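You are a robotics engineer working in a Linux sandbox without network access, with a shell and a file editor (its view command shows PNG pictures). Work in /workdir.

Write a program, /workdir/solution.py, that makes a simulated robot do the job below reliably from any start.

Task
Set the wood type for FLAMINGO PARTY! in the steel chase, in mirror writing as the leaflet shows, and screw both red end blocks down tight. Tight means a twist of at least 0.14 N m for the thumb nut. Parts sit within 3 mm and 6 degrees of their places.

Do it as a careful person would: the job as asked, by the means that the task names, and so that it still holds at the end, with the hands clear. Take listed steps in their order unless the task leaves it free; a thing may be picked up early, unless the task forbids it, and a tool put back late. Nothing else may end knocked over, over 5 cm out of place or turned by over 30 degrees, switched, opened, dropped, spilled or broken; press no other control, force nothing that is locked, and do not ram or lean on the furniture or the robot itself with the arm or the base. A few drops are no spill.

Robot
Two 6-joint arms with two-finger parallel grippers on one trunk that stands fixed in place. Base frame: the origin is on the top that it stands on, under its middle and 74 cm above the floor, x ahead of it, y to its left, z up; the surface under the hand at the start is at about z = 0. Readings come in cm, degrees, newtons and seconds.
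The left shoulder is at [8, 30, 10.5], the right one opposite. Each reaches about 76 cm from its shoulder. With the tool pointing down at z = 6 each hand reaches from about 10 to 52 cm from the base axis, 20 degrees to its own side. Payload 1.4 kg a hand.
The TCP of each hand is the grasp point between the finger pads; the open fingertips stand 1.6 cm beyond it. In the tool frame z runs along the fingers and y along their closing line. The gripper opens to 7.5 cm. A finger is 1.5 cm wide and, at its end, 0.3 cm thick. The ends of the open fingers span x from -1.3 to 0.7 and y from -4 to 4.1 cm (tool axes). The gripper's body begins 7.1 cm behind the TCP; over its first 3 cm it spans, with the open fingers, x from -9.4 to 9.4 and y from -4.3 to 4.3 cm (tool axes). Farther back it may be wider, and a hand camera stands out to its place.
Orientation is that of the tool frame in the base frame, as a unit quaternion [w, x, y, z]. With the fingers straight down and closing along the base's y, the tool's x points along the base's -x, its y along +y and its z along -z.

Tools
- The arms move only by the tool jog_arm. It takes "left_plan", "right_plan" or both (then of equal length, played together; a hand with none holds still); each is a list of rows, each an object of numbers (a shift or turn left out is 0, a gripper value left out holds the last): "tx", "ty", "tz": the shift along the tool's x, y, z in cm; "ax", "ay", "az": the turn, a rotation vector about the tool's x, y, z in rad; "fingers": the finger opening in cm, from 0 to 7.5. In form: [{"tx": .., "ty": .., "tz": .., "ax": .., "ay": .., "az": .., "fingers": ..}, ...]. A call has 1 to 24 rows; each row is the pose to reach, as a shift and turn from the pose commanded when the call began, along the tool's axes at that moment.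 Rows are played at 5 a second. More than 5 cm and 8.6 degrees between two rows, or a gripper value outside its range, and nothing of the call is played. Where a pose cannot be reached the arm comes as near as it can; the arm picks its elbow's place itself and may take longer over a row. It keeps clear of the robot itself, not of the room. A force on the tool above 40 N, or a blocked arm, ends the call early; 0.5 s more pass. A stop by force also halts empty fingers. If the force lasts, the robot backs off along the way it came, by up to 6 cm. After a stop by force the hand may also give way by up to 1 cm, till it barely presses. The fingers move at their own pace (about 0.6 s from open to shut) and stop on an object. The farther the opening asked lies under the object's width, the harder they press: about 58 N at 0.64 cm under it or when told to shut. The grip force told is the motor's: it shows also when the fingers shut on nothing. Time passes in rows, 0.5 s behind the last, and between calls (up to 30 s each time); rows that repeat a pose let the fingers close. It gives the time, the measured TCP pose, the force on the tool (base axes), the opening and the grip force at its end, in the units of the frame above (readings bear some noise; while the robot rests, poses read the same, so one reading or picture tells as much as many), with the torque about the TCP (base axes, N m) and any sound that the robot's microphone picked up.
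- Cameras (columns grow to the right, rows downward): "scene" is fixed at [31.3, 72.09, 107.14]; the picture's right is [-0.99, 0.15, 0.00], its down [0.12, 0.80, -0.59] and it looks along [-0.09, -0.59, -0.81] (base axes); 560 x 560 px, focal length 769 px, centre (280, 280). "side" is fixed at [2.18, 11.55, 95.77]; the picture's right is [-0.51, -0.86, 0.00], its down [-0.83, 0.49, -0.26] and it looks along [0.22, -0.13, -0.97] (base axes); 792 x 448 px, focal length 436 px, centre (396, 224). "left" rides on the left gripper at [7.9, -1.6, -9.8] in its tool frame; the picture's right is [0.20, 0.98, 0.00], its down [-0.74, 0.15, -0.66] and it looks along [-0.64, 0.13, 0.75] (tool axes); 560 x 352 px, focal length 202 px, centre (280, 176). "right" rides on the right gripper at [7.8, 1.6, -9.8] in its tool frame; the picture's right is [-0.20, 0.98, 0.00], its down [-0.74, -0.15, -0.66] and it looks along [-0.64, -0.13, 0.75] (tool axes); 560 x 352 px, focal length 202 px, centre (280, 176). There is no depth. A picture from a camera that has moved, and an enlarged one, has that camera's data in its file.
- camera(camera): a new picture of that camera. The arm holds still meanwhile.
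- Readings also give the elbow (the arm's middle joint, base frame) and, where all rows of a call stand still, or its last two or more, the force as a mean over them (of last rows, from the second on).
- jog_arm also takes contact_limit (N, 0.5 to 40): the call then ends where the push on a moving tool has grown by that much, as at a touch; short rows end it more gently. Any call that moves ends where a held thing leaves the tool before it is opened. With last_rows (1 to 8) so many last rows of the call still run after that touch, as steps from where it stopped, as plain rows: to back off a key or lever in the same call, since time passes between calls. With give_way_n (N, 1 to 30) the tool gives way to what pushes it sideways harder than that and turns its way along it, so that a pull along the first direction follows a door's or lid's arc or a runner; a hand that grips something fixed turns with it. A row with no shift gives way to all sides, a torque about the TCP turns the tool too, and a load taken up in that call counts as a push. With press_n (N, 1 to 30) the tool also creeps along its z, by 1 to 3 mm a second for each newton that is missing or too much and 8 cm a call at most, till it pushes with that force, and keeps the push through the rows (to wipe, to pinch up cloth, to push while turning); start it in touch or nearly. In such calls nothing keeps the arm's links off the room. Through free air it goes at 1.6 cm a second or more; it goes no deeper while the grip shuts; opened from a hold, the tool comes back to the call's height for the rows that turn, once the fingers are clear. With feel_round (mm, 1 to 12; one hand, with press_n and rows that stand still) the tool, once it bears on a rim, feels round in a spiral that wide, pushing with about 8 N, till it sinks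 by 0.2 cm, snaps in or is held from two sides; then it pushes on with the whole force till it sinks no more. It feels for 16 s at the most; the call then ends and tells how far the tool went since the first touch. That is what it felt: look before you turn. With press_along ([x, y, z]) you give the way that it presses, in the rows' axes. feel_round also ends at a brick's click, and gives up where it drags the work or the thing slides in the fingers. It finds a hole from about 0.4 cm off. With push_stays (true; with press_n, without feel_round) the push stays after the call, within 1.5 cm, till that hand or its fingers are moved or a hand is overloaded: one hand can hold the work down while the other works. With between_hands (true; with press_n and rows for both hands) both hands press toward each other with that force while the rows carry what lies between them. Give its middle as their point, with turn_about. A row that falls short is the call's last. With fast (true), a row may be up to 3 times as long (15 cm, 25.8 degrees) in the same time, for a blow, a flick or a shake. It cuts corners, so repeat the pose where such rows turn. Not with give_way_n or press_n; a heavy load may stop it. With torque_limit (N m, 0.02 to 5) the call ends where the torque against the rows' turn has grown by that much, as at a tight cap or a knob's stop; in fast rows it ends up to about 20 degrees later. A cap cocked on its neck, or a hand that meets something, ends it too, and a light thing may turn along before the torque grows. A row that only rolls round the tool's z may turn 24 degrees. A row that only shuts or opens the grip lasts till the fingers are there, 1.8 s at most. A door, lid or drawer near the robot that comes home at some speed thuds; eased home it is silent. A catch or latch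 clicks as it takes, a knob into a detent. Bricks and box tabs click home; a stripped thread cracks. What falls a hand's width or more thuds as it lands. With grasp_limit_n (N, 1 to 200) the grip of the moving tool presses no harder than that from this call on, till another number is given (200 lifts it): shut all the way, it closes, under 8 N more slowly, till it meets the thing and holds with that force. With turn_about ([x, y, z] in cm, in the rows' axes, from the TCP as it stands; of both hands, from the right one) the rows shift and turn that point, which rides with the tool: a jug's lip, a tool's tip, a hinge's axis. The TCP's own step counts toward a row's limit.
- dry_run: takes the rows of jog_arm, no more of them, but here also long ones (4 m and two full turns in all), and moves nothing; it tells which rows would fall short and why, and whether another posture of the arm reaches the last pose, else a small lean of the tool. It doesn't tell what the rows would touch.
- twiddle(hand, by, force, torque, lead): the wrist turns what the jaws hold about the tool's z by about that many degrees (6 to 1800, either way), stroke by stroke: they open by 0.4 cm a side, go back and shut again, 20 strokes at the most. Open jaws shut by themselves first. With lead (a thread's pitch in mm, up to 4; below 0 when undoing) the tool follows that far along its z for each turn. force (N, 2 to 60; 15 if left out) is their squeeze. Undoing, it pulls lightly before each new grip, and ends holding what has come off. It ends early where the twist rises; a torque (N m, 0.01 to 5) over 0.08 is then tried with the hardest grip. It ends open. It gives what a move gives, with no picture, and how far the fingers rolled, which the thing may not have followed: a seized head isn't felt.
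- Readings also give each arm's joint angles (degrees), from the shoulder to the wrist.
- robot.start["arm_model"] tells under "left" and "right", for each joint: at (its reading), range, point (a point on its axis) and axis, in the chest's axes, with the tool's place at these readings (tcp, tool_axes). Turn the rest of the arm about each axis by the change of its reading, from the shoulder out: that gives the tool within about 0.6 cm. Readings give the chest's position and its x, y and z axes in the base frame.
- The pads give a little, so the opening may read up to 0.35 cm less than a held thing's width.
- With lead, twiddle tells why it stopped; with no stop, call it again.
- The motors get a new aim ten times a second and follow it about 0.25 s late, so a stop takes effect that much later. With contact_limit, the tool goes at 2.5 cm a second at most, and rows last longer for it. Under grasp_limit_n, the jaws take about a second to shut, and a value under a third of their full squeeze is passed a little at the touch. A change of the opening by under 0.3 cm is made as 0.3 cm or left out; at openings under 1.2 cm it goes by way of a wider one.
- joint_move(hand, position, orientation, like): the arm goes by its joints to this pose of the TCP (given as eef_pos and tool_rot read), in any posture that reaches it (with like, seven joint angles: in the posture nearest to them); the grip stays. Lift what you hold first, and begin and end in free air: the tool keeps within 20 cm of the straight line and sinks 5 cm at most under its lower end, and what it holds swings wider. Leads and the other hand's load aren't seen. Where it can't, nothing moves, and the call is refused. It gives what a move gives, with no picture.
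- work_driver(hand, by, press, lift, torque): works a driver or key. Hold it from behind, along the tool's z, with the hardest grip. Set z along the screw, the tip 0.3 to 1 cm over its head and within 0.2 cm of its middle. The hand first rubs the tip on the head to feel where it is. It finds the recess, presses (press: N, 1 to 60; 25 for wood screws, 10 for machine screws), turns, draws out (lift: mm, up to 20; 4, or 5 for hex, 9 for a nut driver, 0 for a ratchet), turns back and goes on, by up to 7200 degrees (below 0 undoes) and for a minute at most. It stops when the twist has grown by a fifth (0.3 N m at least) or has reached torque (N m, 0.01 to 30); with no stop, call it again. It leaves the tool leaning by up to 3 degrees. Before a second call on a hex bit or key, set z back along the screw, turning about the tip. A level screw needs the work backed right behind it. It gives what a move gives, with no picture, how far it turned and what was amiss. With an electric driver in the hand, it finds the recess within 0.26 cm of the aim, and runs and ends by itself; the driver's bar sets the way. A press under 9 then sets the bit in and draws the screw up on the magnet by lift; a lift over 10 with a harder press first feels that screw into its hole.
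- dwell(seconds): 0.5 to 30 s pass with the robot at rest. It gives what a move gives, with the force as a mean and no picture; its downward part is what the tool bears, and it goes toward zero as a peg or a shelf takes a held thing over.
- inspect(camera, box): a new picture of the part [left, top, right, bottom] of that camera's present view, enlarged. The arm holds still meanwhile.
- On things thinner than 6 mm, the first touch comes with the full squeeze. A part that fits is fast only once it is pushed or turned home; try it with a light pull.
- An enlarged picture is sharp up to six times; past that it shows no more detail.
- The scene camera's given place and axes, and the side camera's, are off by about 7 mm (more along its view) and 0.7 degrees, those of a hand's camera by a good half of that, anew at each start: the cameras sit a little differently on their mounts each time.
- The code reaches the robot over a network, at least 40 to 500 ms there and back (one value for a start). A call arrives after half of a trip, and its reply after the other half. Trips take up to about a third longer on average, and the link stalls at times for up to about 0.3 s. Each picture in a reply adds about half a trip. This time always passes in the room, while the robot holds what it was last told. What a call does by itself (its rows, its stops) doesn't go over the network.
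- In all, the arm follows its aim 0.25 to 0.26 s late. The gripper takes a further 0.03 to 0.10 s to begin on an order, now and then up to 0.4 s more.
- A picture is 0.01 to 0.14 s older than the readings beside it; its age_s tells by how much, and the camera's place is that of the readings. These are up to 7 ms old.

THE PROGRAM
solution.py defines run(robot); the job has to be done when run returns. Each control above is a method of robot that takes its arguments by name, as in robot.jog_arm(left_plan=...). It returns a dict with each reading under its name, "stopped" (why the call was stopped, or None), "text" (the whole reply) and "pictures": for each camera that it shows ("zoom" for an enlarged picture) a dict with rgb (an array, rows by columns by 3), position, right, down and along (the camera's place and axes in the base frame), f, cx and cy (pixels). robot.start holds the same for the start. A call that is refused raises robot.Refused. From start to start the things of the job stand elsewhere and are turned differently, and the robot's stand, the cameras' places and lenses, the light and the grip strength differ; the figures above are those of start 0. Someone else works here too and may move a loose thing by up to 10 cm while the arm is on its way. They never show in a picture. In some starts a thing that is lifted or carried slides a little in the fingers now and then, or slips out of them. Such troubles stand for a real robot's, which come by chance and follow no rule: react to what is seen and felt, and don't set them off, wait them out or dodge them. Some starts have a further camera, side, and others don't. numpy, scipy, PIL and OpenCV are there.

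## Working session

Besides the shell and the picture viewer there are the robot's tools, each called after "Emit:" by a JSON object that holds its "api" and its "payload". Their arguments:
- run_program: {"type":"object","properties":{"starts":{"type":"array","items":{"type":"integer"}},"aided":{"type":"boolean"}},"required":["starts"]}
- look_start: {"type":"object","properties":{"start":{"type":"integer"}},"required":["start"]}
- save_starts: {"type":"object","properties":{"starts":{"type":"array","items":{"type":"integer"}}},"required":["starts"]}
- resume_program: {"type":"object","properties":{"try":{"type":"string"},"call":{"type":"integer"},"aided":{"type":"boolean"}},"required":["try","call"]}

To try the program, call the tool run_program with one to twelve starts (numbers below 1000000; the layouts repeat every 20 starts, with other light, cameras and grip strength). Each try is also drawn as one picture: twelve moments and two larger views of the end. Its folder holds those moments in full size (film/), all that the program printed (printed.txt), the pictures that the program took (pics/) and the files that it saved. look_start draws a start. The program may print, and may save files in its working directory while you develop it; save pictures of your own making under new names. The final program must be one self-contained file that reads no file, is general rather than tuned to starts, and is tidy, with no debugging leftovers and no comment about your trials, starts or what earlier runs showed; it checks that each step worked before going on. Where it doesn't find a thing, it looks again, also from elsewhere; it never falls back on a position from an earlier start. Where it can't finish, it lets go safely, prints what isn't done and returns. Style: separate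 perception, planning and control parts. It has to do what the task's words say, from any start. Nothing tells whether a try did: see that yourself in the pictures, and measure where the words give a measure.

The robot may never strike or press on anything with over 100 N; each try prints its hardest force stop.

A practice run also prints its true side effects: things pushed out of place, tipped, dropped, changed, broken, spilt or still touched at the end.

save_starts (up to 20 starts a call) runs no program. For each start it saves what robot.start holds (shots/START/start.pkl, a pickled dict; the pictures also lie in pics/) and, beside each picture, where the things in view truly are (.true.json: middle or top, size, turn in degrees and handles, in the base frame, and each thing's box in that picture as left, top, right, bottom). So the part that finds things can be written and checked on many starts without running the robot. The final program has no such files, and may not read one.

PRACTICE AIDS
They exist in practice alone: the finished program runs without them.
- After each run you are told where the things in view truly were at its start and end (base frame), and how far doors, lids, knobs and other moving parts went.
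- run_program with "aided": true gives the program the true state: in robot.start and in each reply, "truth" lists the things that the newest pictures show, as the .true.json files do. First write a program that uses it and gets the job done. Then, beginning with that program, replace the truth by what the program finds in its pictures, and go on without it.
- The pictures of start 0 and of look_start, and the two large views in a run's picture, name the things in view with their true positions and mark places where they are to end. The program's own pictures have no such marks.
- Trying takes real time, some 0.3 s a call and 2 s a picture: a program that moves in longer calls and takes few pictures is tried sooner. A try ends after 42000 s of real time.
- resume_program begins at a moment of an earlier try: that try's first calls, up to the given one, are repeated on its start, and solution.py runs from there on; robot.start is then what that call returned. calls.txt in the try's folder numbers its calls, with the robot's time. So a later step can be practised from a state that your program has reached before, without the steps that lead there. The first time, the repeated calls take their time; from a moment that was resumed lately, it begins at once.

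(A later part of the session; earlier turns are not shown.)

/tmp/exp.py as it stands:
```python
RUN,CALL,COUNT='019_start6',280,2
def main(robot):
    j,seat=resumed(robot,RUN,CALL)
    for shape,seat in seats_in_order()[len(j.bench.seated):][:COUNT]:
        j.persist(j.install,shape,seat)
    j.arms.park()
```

```bash
cd /workdir/dev; ls; wc -l src/*.py; ls ../runs | tail -20; cat build.sh tr.sh res.sh
```

```text
base0.py
blocks.pkl
build.sh
cal.pkl
e0.py
e1.py
e2.py
e3.py
e4.py
e5.py
e6.py
e7.py
ed.py
fake.py
glyphs.pkl
harness.py
lags.pkl
lib.py
mont.py
replay.py
res.sh
slides.py
src
src_bak1
src_bak2
src_bak3
src_bak4
summ.py
t1.py
t10.py
t11.py
t12.py
t13.py
t14.py
t15.py
t16.py
t17.py
t18.py
t19.py
t2.py
t20.py
t21.py
t22.py
t23.py
t24.py
t25.py
t26.py
t27.py
t28.py
t29.py
t3.py
t30.py
t31.py
t32.py
t33.py
t34.py
t35.py
t36.py
t37.py
t38.py
t39.py
t4.py
t40.py
t41.py
t42.py
t43.py
t44.py
t45.py
t46.py
t47.py
t48.py
t5.py
t6.py
t7.py
t8.py
t9.py
tr.sh
txt.py
views.pkl
vis0.py
   397 src/p0.py
   628 src/p1.py
   162 src/p2.py
   325 src/p3.py
   295 src/p4.py
   111 src/p5.py
   368 src/p6.py
  2286 total
013_start3
013_start7
014_start7
015_start7
016_start7
017_start4
017_start6
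017_start8
017_start9
018_start4
019_start4
019_start6
019_start8
019_start9
020_start4
021_start4
022_start4
023_start6
024_start12
024_start9
#!/bin/bash
# build.sh [experiment.py] | build.sh final
cd /workdir/dev
if [ "$1" = final ]; then cat src/p*.py > ../solution.py; else cat src/p*.py harness.py $1 > ../solution.py; fi
python -m py_compile ../solution.py && wc -l ../solution.py
#!/bin/bash
# tr.sh RUN from to [grep -v pattern]
awk -v a=$2 -v b=$3 '{n=substr($1,2)+0; if(n>=a&&n<=b)print}' /workdir/runs/$1/trace.txt | grep -Ev "${4:-glide|fit_chase|  look |CKPT|recover|report  inter}" | sed -E 's/ t[0-9]+ / /; s/ +/ /g' | cut -c1-${W:-190}
#!/bin/bash
# res.sh RUN CALL COUNT [exp]
(echo "RUN,CALL,COUNT='$1',$2,$3"; cat ${4:-e6.py}) > /tmp/exp.py; ./build.sh /tmp/exp.py
```

```bash
cd /workdir/dev; cat src/p6.py
```

```text
# ======================================================================================
# The job
# ======================================================================================

NUT_TORQUE = 0.2        # N m; well over the 0.14 that count as tight
RETRY_STEPS = ((0, 0, 0), (0, 0.1, 0), (0.12, 0, 2), (-0.12, 0, -2))    # across and along the row, turn


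@dataclass
class Load:
    """A part in a hand."""
    hand: Hand
    shape: Shape
    hold: np.ndarray    # its pose in the tool

    @property
    def span(self):
        return span_of(self.shape, squared(self.hold, self.shape))

    @property
    def is_held(self):
        return self.hand.has(self.span)

    @property
    def pose(self):
        return self.hand.pose @ self.hold

    def tool_for(self, pose):
        return pose @ inv(self.hold)

    def above(self, pose):
        return lifted(self.tool_for(pose), self.shape, self.hold)

    def pin(self, eye, point, axes):
        """Moves the belief along the line of sight, which a picture leaves open, to agree with a point."""
        ray = unit(self.pose[:3, 3] - eye)
        slide = (point - self.pose[:3, 3])[axes] @ ray[axes] / (ray[axes] @ ray[axes] + 0.01)
        self.hold = inv(self.hand.pose) @ shift(*ray * np.clip(slide, -0.45, 0.45)) @ self.pose


class Job:
    def __init__(self, robot):
        pictures = robot.start['pictures']
        mat = find_mat(pictures.values())
        if mat is None:
            mat = find_mat(robot.camera(camera=name)['pictures'][name] for name in pictures)
        if mat is None:
            raise GiveUp("the cutting mat isn't to be seen")
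        hands = {side: Hand(robot, side, inv(mat)) for side in SIDES}
        self.bench = Bench()
        self.planner = Planner(self.bench, {side: hand.model for side, hand in hands.items()})
        self.arms = Arms(hands, self.planner)
        self.eyes = Eyes(robot, hands, inv(mat))
        self.scout = Scout(self.arms, self.eyes, self.planner, self.bench)
        self.load = None
        self.last_seen = None   # where the part in question was last
        self.left_at = None     # the place in the chase at which it was let go
        self.tried = []         # the tool poses in which it was to be taken

    def run(self):
        self.persist(self.scout.get_bearings)
        for shape, seat in seats_in_order()[len(self.bench.seated):]:
            self.persist(self.install, shape, seat)
        self.persist(self.arms.park)

    def persist(self, step, *arguments):
        """Starts a step anew for as long as there is hope for it."""
        for attempt in range(24):
            try:
                if attempt:
                    self.recover()
                return step(*arguments)
            except Interrupted as reason:
                trouble = reason
        raise GiveUp(trouble)

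    def recover(self):
        """Brings the busy hand up into free air, and notices if it has lost its part."""
        load = self.load
        if load is not None:
            load.hand.grip(0)
            if not load.is_held:
                self.last_seen, self.load = load.pose[:3, 3], None
        if self.arms.busy_side is not None:
            hand = self.arms.hands[self.arms.busy_side]
            if self.load is None and hand.is_shut:
                hand.grip(hand.width + 0.9)
            hand.rise()

    def withdraw(self):
        """Lets go of the load and takes both hands away, as far as that can be done."""
        with suppress(Interrupted, GiveUp):
            self.recover()
            if self.load is not None:
                self.put_aside(np.eye(4))
        with suppress(Interrupted):
            if self.load is not None:
                self.set_down(self.bench.fallen(self.load.shape, self.load.pose).pose)
            self.arms.park()

    def install(self, shape, seat):
        if self.load is not None:
            self.put_aside(seat)
        if self.left_at is None:
            self.fetch(shape, seat)
            if self.load.shape is not shape:
                raise Interrupted(f'the {self.load.shape.name} is in the way')
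            self.bring_to_seat(seat)
        if shape is NUT:
            self.tighten()
        part = self.check_seat(shape)
        stand_off = apply(inv(self.bench.chase @ seat), part.pose[:3, 3])[1]
        self.bench.book(shape, shift(y=max(stand_off, 0)) @ self.left_at)
        self.last_seen, self.left_at, self.tried = None, None, []

    # ---- fetching ----

    def choose_grasp(self, shape, seat):
        """The best grasp of a part of that kind or, failing that, of one that is in its way."""
        wanted = self.bench.of_kind(shape)
        beside = [part for part in self.bench.loose if part.quality > GOOD_FIT and part not in wanted
                  and any(distance(part.pose, other.pose) < 5 for other in wanted)]
        for parts in (wanted, beside):
            options = [(grasp.cost + 2 * (part.shape is not shape) + (not part.certain)
                        + 2 * sum(is_near(tool, grasp.tool, 1.5, 6) for tool in self.tried), grasp, part)
                       for part in parts for grasp in self.planner.grasps(part, seat, self.arms.busy_side)]
            options = sorted(options, key=lambda option: option[0])[:40]
            for margin, (_, grasp, part) in product((0.5, 0), options):
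                if self.arms.use(grasp.side).can_reach(grasp.hover, grasp.above, grasp.tool, margin=margin):
                    self.tried.append(grasp.tool)
                    return grasp, part
        for part in wanted:
            self.last_seen = part.centre
            self.bench.forget(part)
        raise Interrupted(f'no hand can take the {shape.name}')

    def approach(self, shape, seat):
        """Takes a hand over the part to fetch. Gives the grasp, and the part as seen from there."""
        self.scout.find(shape, self.last_seen)
        grasp, part = self.choose_grasp(shape, seat)
        if not part.may_be(shape):
            shape = part.shape
        hand = self.arms.use(grasp.side)
        hand.rise()
        hand.travel(grasp.hover, fingers=max(grasp.opening, 4.5))
        self.last_seen = part.centre
        self.scout.survey(hand.side, but=part)
        closeup = self.eyes.closeup(part.centre, shape.radius + 0.8, 60)
        seen = identify(closeup, self.bench, part)
        self.bench.forget(part)
        if seen.quality <= GOOD_FIT or not is_new(closeup, seen, self.bench.fixed()):
            raise Interrupted(f"the {shape.name} isn't where it was")
        self.bench.note(seen)
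        if seen.shape is not shape and seen.is_upright:
            raise Interrupted(f'the {seen.shape.name} was taken for the {shape.name}')
        options = [option for option in self.planner.grasps(seen, seat, hand.side) if option.side == hand.side
                   and option.cost < grasp.cost + 2 and is_near(option.tool, grasp.tool, 2, 15)]
        if not options:
            raise Interrupted(f'the {shape.name} needs another grasp')
        return min(options, key=lambda option: option.cost + angle_between(option.tool, grasp.tool) / 2), seen

    def fetch(self, shape, seat):
        grasp, part = self.approach(shape, seat)
        hand, shape = self.arms.hands[grasp.side], part.shape
        hand.glide((grasp.above, 3), fingers=grasp.opening)
        if not hand.descend(grasp.above, grasp.tool):
            raise Interrupted(f"the fingers didn't get round the {shape.name}")
        load = Load(hand, shape, squared(inv(hand.pose) @ part.pose, shape))
        hand.grip(0)
        if not load.is_held:
            raise Interrupted(f"the fingers didn't shut on the {shape.name}")
        self.bench.forget(part)
        self.load = load
        hand.glide((grasp.above, 3), (grasp.hover, 2))

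    def carry_over(self, pose):
        """Takes the load over a pose, and looks how it lies in the fingers by then."""
        load = self.load
        load.hand.travel(load.above(pose))
        self.inspect_load()

    def inspect_load(self):
        load = self.load
        self.scout.look(load.hand.side)
        if not load.is_held:
            raise Interrupted(f'the {load.shape.name} has slipped out')
        closeup = self.eyes.closeup(apply(load.pose, load.shape.middle), load.shape.radius + 0.3, 80)
        part = fit_held(closeup, load.hand.pose, load.shape, load.hold)
        if part.quality > 0.45:
            load.hold = inv(load.hand.pose) @ part.pose

    def let_go(self, gap):
        load = self.load
        load.hand.relax()
        load.hand.grip(load.span + 2 * gap)
        self.last_seen, self.load = load.pose[:3, 3], None
        load.hand.rise()

    def put_aside(self, seat):
        """Leaves the load on the mat, where it can be taken in a better way."""
        load = self.load
        hand = self.arms.use(load.hand.side)
        places = self.planner.stopovers(hand.side, load.shape, load.hold, seat, load.pose[:3, 3])
        pose = next((pose for pose in islice(places, 40)
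                     if hand.can_reach(load.above(pose), load.tool_for(pose))), None)
        if pose is None:
            raise GiveUp(f'there is no place to put the {load.shape.name} down')
        self.carry_over(pose)
        self.set_down(pose)

    def set_down(self, pose):
        load = self.load
        tool = load.tool_for(pose)
        load.hand.glide((shift(z=0.7) @ tool, 3), (shift(z=-0.2) @ tool, 3))
        self.bench.note(self.bench.fallen(load.shape, pose))
        self.let_go(0.7)

    # ---- seating ----

    def bring_to_seat(self, seat):
        """Puts the load in its place in the chase and lets go."""
        load = self.load
        hand, shape = load.hand, load.shape
        insert = {NUT: self.onto_stud, END_BLOCK: self.thread_on}.get(shape, self.slide_in)
        for across, along, angle in RETRY_STEPS:
            goal = self.planner.goal(hand.side, shape, load.hold, seat)
            if goal is None or not self.arms.use(hand.side).can_reach(load.above(goal), load.tool_for(goal)):
                break
            place = inv(self.bench.chase) @ goal
            self.carry_over(goal)
            if self.eyes.wide.located and not self.scout.chase_seen:
                self.scout.look_for_chase()
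            elif self.planner.suits(shape, load.hold, HOLD_SLACK):
                if insert(shift(across, along) @ place @ turn(Z, angle) if shape.body == 'wood' else place):
                    self.left_at = place
                    return self.let_go(0.45)
                self.scout.look_for_chase()
        raise Interrupted(f"the {shape.name} doesn't go into its place as it is held")

    def is_down(self):
        return self.load.pose[2, 3] < CHASE_FLOOR + 0.35

    def slide_in(self, place):
        """Dips one edge of a block into its row, finds the wall with it, and packs the block."""
        load, hand, chase = self.load, self.load.hand, self.bench.chase
        across, along, up = chase[:3, :3].T
        x, y, z = place[:3, 3]
        entry = shift(y=max(self.bench.row_end(x) + load.shape.width / 2 - y, 0) + ENTRY_GAP) @ place
        tilted = turn(Y, -ENTRY_TILT, entry[:3, 3] - X * TYPE_LENGTH / 2) @ entry

        def dipped(short, depth):
            """The tool's pose with that edge so short of the wall, and so far below the wall's top."""
            return load.tool_for(chase @ shift(short, 0, CHASE_TOP - z - depth) @ tilted)

        hand.glide((dipped(0.38, -1.5), 3), (dipped(0.38, -0.5), 2))
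        hand.settle(dipped(0.38, -0.5), 0.15)
        level, home = load.tool_for(chase @ entry), load.tool_for(chase @ place)
        hand.push((dipped(0.38, 0.35), 3, -0.3 * up),
                  (dipped(0.12, 0.4), 3, -0.5 * up - 3 * across),
                  (dipped(0, 0.45), 4, -0.5 * up - 3.5 * across),
                  (level, 5, -2 * up - 2.5 * across),
                  (level, 2, -2 * up))
        if not self.is_down():
            return False
        hand.push((level, 1, -up), (home, 3, -up - along), (home, 3, -up - 3 * along))
        return True

    def is_on_stud(self, place):
        """Looks whether the load has the stud in its hole, or rests on top of it."""
        load = self.load
        load.hand.relax()
        self.inspect_load()
        taken = load.pose[2, 3] < STUD_TOP - 0.33
        top = np.r_[apply(self.bench.chase, place[:3, 3])[:2], STUD_TOP]
        load.pin(self.eyes.wide.pose[:3, 3], top, [0, 1] if taken else [2])
        return taken

    def onto_stud(self, place):
        """Lowers the load's hole onto the stud. Each miss is seen, and made up for in the next go."""
        load, hand = self.load, self.load.hand
        drift = np.zeros(2)
        for _ in range(7):
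            tool = shift(*-drift) @ load.tool_for(self.bench.chase @ shift(z=STUD_TOP - place[2, 3]) @ place)
            hand.glide((shift(z=0.4) @ tool, 3))
            hand.settle(shift(z=0.4) @ tool, 0.13, tries=2)
            hand.glide((shift(z=-0.2) @ tool, 3), (shift(z=-0.85) @ tool, 3))
            if self.is_on_stud(place):
                return True
            drift = 0.5 * (drift + np.clip(hand.pose[:2, 3] - tool[:2, 3], -0.3, 0.3))
            hand.glide((shift(z=0.4) @ hand.pose, 1))
        return False

    def thread_on(self, place):
        """Puts an end block over its stud, and rocks it down into its row."""
        load, hand = self.load, self.load.hand
        if not self.onto_stud(shift(y=0.05) @ place):
            return False
        for angle in (0, 2.5, 5):
            hand.push(*[(load.tool_for(self.bench.chase @ place @ turn(Z, share * angle)), rows, -2.5 * Z)
                        for share, rows in ((0, 4), (1, 3), (-1, 6), (0, 3))[:4 if angle else 2]])
            if self.is_down() or self.is_on_stud(place) and self.is_down():
                return True
        return False

    def tighten(self):
        """Screws the nut that sits on its stud down, till two strokes in a row meet the torque."""
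        seated = self.left_at[2, 3]
        height, stops = NUT_START, 0
        for _ in range(16):
            height = self.check_seat(NUT, height - seated).pose[2, 3]
            if stops >= 2 and height < seated + 0.2:
                return
            tips = np.r_[apply(self.bench.chase, self.left_at[:3, 3])[:2], max(height + 0.25, seated + 0.4)]
            stroke = self.planner.stroke(tips, self.arms.busy_side)
            if stroke is None:
                raise GiveUp('no hand can turn a thumb nut')
            side, first, last = stroke
            tool = reaching(tips, first)
            if side != self.arms.busy_side:     # that hand has to see the nut for itself first
                self.arms.use(side).travel(shift(z=2) @ tool, fingers=NUT_OPENING)
            elif stops:
                stops = stops + 1 if self.turn_nut(tool, 40) else 0
            else:
                stops = int(any(self.turn_nut(tool, first - last) for _ in range(4)))
        raise GiveUp("a thumb nut doesn't come tight")

    def turn_nut(self, tool, degrees):
        """One stroke from that pose on. True if it met the torque."""
        hand, above = self.arms.hands[self.arms.busy_side], shift(z=1.2) @ tool
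        hand.travel(above, fingers=NUT_OPENING)
        if not hand.descend(above, tool):
            raise Interrupted("the fingers didn't get round a thumb nut")
        hand.grip(0)
        if not hand.has(2 * NUT_RADIUS):
            raise Interrupted("the fingers didn't shut on a thumb nut")
        tight = hand.twist(degrees, NUT_TORQUE)
        hand.grip(NUT_OPENING)
        hand.rise(above[2, 3])
        return tight

    def check_seat(self, shape, rise=0.0):
        """The part that was left in the chase, as seen there; if in doubt, from a second place."""
        highest = NUT_START + 0.25 if shape is NUT else CHASE_FLOOR + 0.4
        for second_look in (False, True):
            if second_look:
                self.scout.look_for_chase()
                self.scout.look_at(apply(self.bench.chase, self.left_at[:3, 3]))
            else:
                self.scout.look(self.arms.busy_side)
            pose = self.bench.chase @ shift(z=rise) @ self.left_at
            part = fit_seated(self.eyes.closeup(apply(pose, shape.middle), shape.radius + 0.4, 70), shape, pose)
            if part.quality > SEATED_FIT[shape.body] and part.pose[2, 3] < highest and tilt_of(part.pose) < 8:
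                return part
        self.left_at = None
        raise Interrupted(f"the {shape.name} isn't in its place")


def run(robot):
    job = None
    try:
        job = Job(robot)
        job.run()
    except GiveUp as reason:
        done = len(job.bench.seated) if job else 0
        print(f'Stopped: {reason}.')
        print('Not in place or not tight:', ', '.join(shape.name for shape, _ in seats_in_order()[done:]) or 'none')
        if job:
            job.withdraw()
```

```bash
cd /workdir/dev; cat src/p0.py
```

```text
"""Sets FLAMINGO PARTY! in mirror writing in the steel chase and locks both rows up.

Lengths are in cm, angles in degrees unless a name says otherwise, and a pose is a 4x4 matrix.
The world frame is that of the cutting mat (origin in the middle of its top, axes as the robot's),
because the mat's grid tells each camera exactly where it is.

Parts of this file: geometry, the things of the job, perception, arm models, planning, control
and the job itself.
"""
import re
from contextlib import suppress
from dataclasses import dataclass, field, replace
from functools import cached_property
from itertools import islice, product

import cv2
import numpy as np
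from scipy.spatial.transform import Rotation

# ======================================================================================
# Geometry
# ======================================================================================

X, Y, Z = np.eye(3)


def frame(rotation=None, position=(0, 0, 0)):
    pose = np.eye(4)
    if rotation is not None:
        pose[:3, :3] = rotation
    pose[:3, 3] = position
    return pose


def shift(x=0.0, y=0.0, z=0.0):
    return frame(position=(x, y, z))


def exp6(step):
    """The pose for a shift (cm) followed in the list by a rotation vector (rad)."""
    return frame(Rotation.from_rotvec(step[3:]).as_matrix(), step[:3])


def log6(pose):
    return np.r_[pose[:3, 3], Rotation.from_matrix(pose[:3, :3]).as_rotvec()]


def turn(axis, degrees, about=(0, 0, 0)):
    rotation = Rotation.from_rotvec(np.radians(degrees) * np.asarray(axis, float)).as_matrix()
    return frame(rotation, about - rotation @ about)


def flat(x, y, z=0.0, yaw=0.0):
    return shift(x, y, z) @ turn(Z, yaw)


def inv(pose):
    return frame(pose[:3, :3].T, -pose[:3, :3].T @ pose[:3, 3])


def apply(pose, points):
    return np.asarray(points, float) @ pose[:3, :3].T + pose[:3, 3]


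def skew(v):
    return np.array([[0, -v[2], v[1]], [v[2], 0, -v[0]], [-v[1], v[0], 0]])


def adjoint(pose):
    rotation = pose[:3, :3]
    return np.block([[rotation, skew(pose[:3, 3]) @ rotation], [np.zeros((3, 3)), rotation]])


def yaw_of(pose):
    return np.degrees(np.arctan2(pose[1, 0] - pose[0, 1], pose[0, 0] + pose[1, 1]))


def tilt_of(pose):
    return np.degrees(np.arccos(np.clip(pose[2, 2], -1, 1)))


def angle_between(a, b):
    return np.degrees(np.linalg.norm(log6(inv(a) @ b)[3:]))


def distance(a, b):
    return np.linalg.norm(a[:3, 3] - b[:3, 3])


def is_near(a, b, cm, degrees):
    return distance(a, b) < cm and angle_between(a, b) < degrees


def wrap(degrees):
    return (degrees + 180) % 360 - 180


def unit(v):
    return v / np.maximum(np.linalg.norm(v, axis=-1, keepdims=True), 1e-9)


def ramp(value, zero, one):
    return np.clip((value - zero) / (one - zero), 0, 1)


def nearest_face(pose):
    """The quarter turn that lays a box on the face that is lowest in this pose."""
    quarters = [turn(X, 90 * k) for k in range(4)] + [turn(Y, 90), turn(Y, -90)]
    return max(quarters, key=lambda quarter: pose[2, :3] @ quarter[2, :3])


def spread(cm, degrees):
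    """Six standard deviations of a pose; each argument is one number or three."""
    return np.r_[np.broadcast_to(cm, 3), np.radians(np.broadcast_to(degrees, 3))]


# ======================================================================================
# The things of the job
# ======================================================================================

MAT_HALF = np.array([15.0, 33.0])
MAT_THICKNESS = 0.6
GRID_PITCH = 2
WORK_AREA = np.array([[-27.0, -52.0], [16.8, 37.0]])   # mat and table, short of leaflet and tray

CHASE_HALF = np.array([5.0, 10.37])
CHASE_TOP = 1.27
CHASE_FLOOR = 0.42
ROW_X = (2.7, -2.7)
ROW_START = -9.41
STUD_Y, STUD_TOP = 8.31, 2.28

TYPE_LENGTH, TYPE_BODY, TYPE_HEIGHT = 2.6, 2.0, 2.29
END_PLATE, END_HEIGHT, END_FRONT, END_STEP, END_BACK = 0.9, 1.9, -3.4, -2.1, 1.1
NUT_RADIUS, NUT_HEIGHT = 0.95, 1.0
NUT_START = 1.83        # how low a nut sinks on its stud before the thread takes it

# The rows as the leaflet shows them from above, the far one first, each from its closed end on.
ROWS = (('F', 'L', 'A', 'M', 'I', 'N', 'G', 'O'),
        ('flamingo', 'P', 'A', 'R', 'T', 'Y', '!', 'balloon'))

# Width of each block, and the outlines of its raised face in 0.1 mm (x: up the letter, y: left).
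TYPE_FACES = {
    'F': (1.58, '104,-62 104,62 72,62 72,-30 5,-30 5,59 -27,59 -27,-30 -104,-30 -104,-62'),
    'L': (1.60, '104,-63 104,-30 -71,-30 -71,62 -104,62 -104,-63'),
    'A': (2.00, '104,20 -104,81 -104,50 -51,34 -51,-34 -104,-50 -104,-81 104,-20'
                ' | 68,0 -18,-24 -18,24'),
    'M': (2.07, '104,86 -104,86 -104,56 60,56 -104,12 -104,-12 60,-56 -104,-56 -104,-86 104,-86'
                ' 104,-41 -50,0 104,41'),
    'I': (1.21, '104,17 -104,17 -104,-17 104,-17'),
    'N': (1.81, '104,74 -104,74 -104,33 55,-42 -104,-42 -104,-74 104,-74 104,-32 -55,43 104,43'),
    'G': (1.99, '104,25 92,54 70,72 56,76 45,46 62,34 73,14 70,-20 51,-40 32,-46 -21,-47 -51,-36'
                ' -67,-19 -72,-4 -71,25 -56,51 -25,51 -25,11 6,11 6,82 -64,83 -88,58 -97,38'
                ' -102,9 -101,-16 -91,-41 -68,-64 -44,-74 -10,-80 20,-80 53,-74 77,-60 99,-30'
                ' 104,-10'),
    'O': (2.02, '104,12 94,43 74,65 40,79 0,84 -40,79 -74,65 -94,43 -104,12 -104,-12 -94,-43'
                ' -74,-65 -40,-79 0,-84 40,-79 74,-65 94,-43 104,-12'
                ' | 73,10 63,30 44,44 16,51 -16,51 -44,44 -63,30 -73,10 -73,-10 -63,-30 -44,-44'
                ' -16,-51 16,-51 44,-44 63,-30 73,-10'),
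    'P': (1.73, '96,43 79,61 55,70 26,71 -3,63 -16,52 -29,29 -30,-36 -104,-36 -104,-69 104,-69'
                ' 104,16 | 66,26 71,12 71,-36 4,-36 3,11 11,26 25,35 53,34'),
    'R': (1.90, '92,50 79,62 63,69 26,69 0,58 -11,46 -17,33 -104,76 -104,40 -25,-1 -25,-45'
                ' -104,-45 -104,-78 104,-78 104,13 101,33'
                ' | 64,29 72,11 71,-45 9,-45 9,11 14,24 23,31 45,36'),
    'T': (1.79, '104,72 71,72 71,17 -104,17 -104,-17 71,-17 71,-72 104,-72'),
    'Y': (1.89, '104,77 -16,17 -104,17 -104,-17 -16,-17 104,-77 104,-42 20,0 104,42'),
    '!': (1.21, '-66,15 -104,15 -104,-15 -66,-15 | 104,15 -40,12 -40,-12 104,-15'),
    'flamingo': (2.05, '109,41 101,60 90,67 77,65 86,54 81,35 66,35 44,50 23,52 8,42 -9,35 -28,12'
                       ' -109,12 -109,1 -31,1 -31,-7 -109,-9 -109,-22 -31,-22 -18,-46 -19,-67'
                       ' 4,-53 16,-42 30,-11 32,8 28,32 40,31 52,22 67,16 101,17 109,26'),
    'balloon': (1.66, '114,-9 113,11 102,32 81,47 58,53 30,50 15,44 -1,31 -13,9 -35,16 -55,13'
                      ' -77,-5 -94,-3 -106,7 -112,6 -106,-3 -86,-14 -73,-11 -47,9 -36,9 -14,-1'
                      ' -6,-24 6,-38 16,-45 40,-53 65,-52 86,-44 104,-29'),
}
SAME_UPSIDE_DOWN = ('I', 'N', 'O')


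@dataclass(eq=False)
class Prism:
    outlines: list
    bottom: float
    top: float
    is_mark: bool = False   # a raised face or a hole, as against the body

    @cached_property
    def corners(self):
        """All corners of the bottom, and those of the top."""
        plan = np.vstack(self.outlines)
        return np.array([np.c_[plan, np.full(len(plan), z)] for z in (self.bottom, self.top)])

    @cached_property
    def spans(self):
        """Which of the corners belong to each outline."""
        ends = np.cumsum([len(outline) for outline in self.outlines])
        return [slice(end - len(outline), end) for end, outline in zip(ends, self.outlines)]


@dataclass(eq=False)
class Shape:
    """A kind of part. Its frame lies in its underside, with x across the row."""
    name: str
    body: str               # colour classes
    mark: str
    prisms: list

    @cached_property
    def corners(self):
        return np.vstack([corners for prism in self.prisms for corners in prism.corners])

    @cached_property
    def low(self):
        return self.corners.min(0)

    @cached_property
    def high(self):
        return self.corners.max(0)

    @cached_property
    def middle(self):
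        return (self.low + self.high) / 2

    @cached_property
    def radius(self):
        return np.linalg.norm(self.high - self.low) / 2

    @property
    def width(self):
        return self.high[1] - self.low[1]

    @cached_property
    def when_seated(self):
        """What shows of it in a row: the walls hide its foot, and a stud fills its hole."""
        sunk = 0 if self is NUT else CHASE_TOP - CHASE_FLOOR
        return replace(self, prisms=[replace(prism, bottom=max(prism.bottom, sunk))
                                     for prism in self.prisms if prism.top > prism.bottom])

    @cached_property
    def edges(self):
        """Points along all edges, and the edges' directions there."""
        lines = []
        for prism in self.prisms:
            for corners in prism.corners[:1 + (prism.top > prism.bottom)]:
                for span in prism.spans:
                    lines += zip(corners[span], np.roll(corners[span], 1, 0))
            if prism.corners.shape[1] == 4 and not prism.is_mark:
                lines += zip(*prism.corners)
        return along_lines(lines, 0.12)


def along_lines(lines, step):
    points, directions = [], []
    for a, b in lines:
        count = max(1, round(np.linalg.norm(b - a) / step))
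        points.append(a + np.outer((np.arange(count) + 0.5) / count, b - a))
        directions.append(np.tile(unit(b - a), (count, 1)))
    return np.vstack(points), np.vstack(directions)


def rectangle(half_x, y0, y1):
    return np.array([[-half_x, y0], [half_x, y0], [half_x, y1], [-half_x, y1]])


def circle(radius, corners=32):
    angles = np.arange(corners) * 2 * np.pi / corners
    return radius * np.c_[np.cos(angles), np.sin(angles)]


def type_block(name, width, face):
    outlines = [np.array([pair.split(',') for pair in text.split()], float) / 100
                for text in face.split('|')]
    return Shape(name, 'wood', 'ink', [
        Prism([rectangle(TYPE_LENGTH / 2, -width / 2, width / 2)], 0, TYPE_BODY),
        Prism(outlines, TYPE_BODY, TYPE_HEIGHT, is_mark=True)])


TYPE = {name: type_block(name, *face) for name, face in TYPE_FACES.items()}
END_BLOCK = Shape('end block', 'red', 'hole', [
    Prism([rectangle(TYPE_LENGTH / 2, END_STEP, END_BACK)], 0, END_PLATE),
    Prism([circle(0.35, 20)], END_PLATE, END_PLATE, is_mark=True),
    Prism([rectangle(TYPE_LENGTH / 2, END_FRONT, END_STEP)], 0, END_HEIGHT)])
NUT = Shape('thumb nut', 'brass', 'hole', [Prism([circle(NUT_RADIUS)], 0, NUT_HEIGHT)])
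STUD = Shape('stud', 'brass', 'brass', [Prism([circle(0.33, 8)], 0, STUD_TOP - CHASE_FLOOR)])
SHAPES_BY_COLOUR = {'wood': list(TYPE.values()), 'red': [END_BLOCK], 'brass': [NUT]}
LOOKALIKES = (TYPE['I'], TYPE['!'])
GOOD_FIT = 0.72
SEATED_FIT = {'wood': 0.55, 'red': 0.3, 'brass': 0.5}   # lower, as a seated part is partly hidden


@dataclass(eq=False)
class Part:
    shape: Shape
    pose: np.ndarray
    quality: float = 1.0    # how well the picture bore it out, up to 1
    evidence: float = 0.0   # area of the picture that it explains (cm2)
    certain: bool = True    # whether it was seen well enough to rule other kinds out

    @property
    def centre(self):
        return apply(self.pose, self.shape.middle)

    @property
    def is_upright(self):
        return tilt_of(self.pose) < 45

    def may_be(self, shape):
        alike = shape in LOOKALIKES and self.shape in LOOKALIKES if self.is_upright else shape.body == self.shape.body
        return self.quality > GOOD_FIT and (self.shape is shape or alike and not self.certain)


@dataclass
class Bench:
    """What is known to lie where."""
    chase: np.ndarray = None
    loose: list = field(default_factory=list)
    seated: list = field(default_factory=list)    # (shape, pose in the chase's frame)

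    def fixed(self):
        """The studs and the seated parts."""
        studs = [(STUD, shift(x, STUD_Y, CHASE_FLOOR)) for x in ROW_X if self.chase is not None]
        return [Part(shape, self.chase @ pose) for shape, pose in studs + self.seated]

    def parts(self):
        return self.loose + self.fixed()

    def wanted(self, shape):
        """How many parts of this kind are still outside the chase."""
        stock = 2 if shape in (END_BLOCK, NUT) else sum(row.count(shape.name) for row in ROWS)
        return stock - sum(kind is shape for kind, _ in self.seated)

    def of_kind(self, shape):
        return [part for part in self.loose if part.may_be(shape)]

    def missing(self, colour, point):
        """The kinds of that colour that aren't all accounted for, leaving what is at a point aside."""
        known = [part.shape for part in self.loose
                 if part.quality > GOOD_FIT and np.linalg.norm(part.centre[:2] - point[:2]) > 1.5]
        return [shape for shape in SHAPES_BY_COLOUR[colour] if known.count(shape) < self.wanted(shape)]

    def is_doubtful(self, part):
        twins = sum(other.shape is part.shape for other in self.loose)
        return not part.certain or twins > self.wanted(part.shape)

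    def note(self, part):
        """Takes in a part that was seen, in place of what was thought to be there."""
        self.loose = [old for old in self.loose if np.linalg.norm(old.centre - part.centre) > 1.1]
        self.loose.append(part)

    def forget(self, part):
        self.loose = [other for other in self.loose if other is not part]

    def book(self, shape, place):
        """Counts a part as seated at that place in the chase."""
        centre = apply(self.chase @ place, shape.middle)
        self.loose = [part for part in self.loose if np.linalg.norm(part.centre - centre) > 2]
        self.seated.append((shape, place))

    def row_end(self, x):
        """Where the type of the row at that x ends, in the chase's frame."""
        ends = [pose[1, 3] + shape.width / 2 for shape, pose in self.seated
                if abs(pose[0, 3] - x) < 1 and shape.body == 'wood']
        return ends[-1] if ends else ROW_START

    def beside_chase(self, point):
        """How far a point lies outside the chase's outline."""
        if self.chase is None:
            return np.inf
        return (np.abs(apply(inv(self.chase), point)[:2]) - CHASE_HALF).max()

    def floor(self, points):
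        """The height of table, mat or chase under each point."""
        heights = np.where((np.abs(points[..., :2]) > MAT_HALF).any(-1), -MAT_THICKNESS, 0.0)
        if self.chase is None:
            return heights
        local = np.abs(apply(inv(self.chase), points))
        in_row = (np.abs(local[..., 0] - ROW_X[0]) < 1.45) & (local[..., 1] < -ROW_START + 0.1)
        on_chase = (local[..., :2] < CHASE_HALF).all(-1)
        return np.where(on_chase, np.where(in_row, CHASE_FLOOR, CHASE_TOP), heights)

    def rest(self, shape, point, attitude):
        """The pose of a part that rests at a point, and how far the truth may differ from it."""
        centred = shift(point[0], point[1]) @ attitude @ shift(*-shape.middle)
        corners = apply(centred, shape.corners)
        floors = self.floor(corners)
        lifts = floors - corners[:, 2]
        upward = np.abs(attitude[2, :3]) > 0.7
        level = np.abs(attitude[2, :3]).max() > 0.9999
        firm = level and (np.ptp(floors) == 0 or np.median(floors) == floors.max() == 0)
        sink, tilt = (0.02, 0.3) if firm else (0.25, 10)
        return shift(z=lifts.max()) @ centred, spread(np.where(upward, sink, 1), np.where(upward, 20, tilt))

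    def fallen(self, shape, pose):
        """The part as it will lie after it was let go at that pose."""
        face = nearest_face(pose)
        attitude = turn(Z, yaw_of(pose @ inv(face))) @ face
        return Part(shape, self.rest(shape, apply(pose, shape.middle), attitude)[0], certain=tilt_of(pose) < 10)
```

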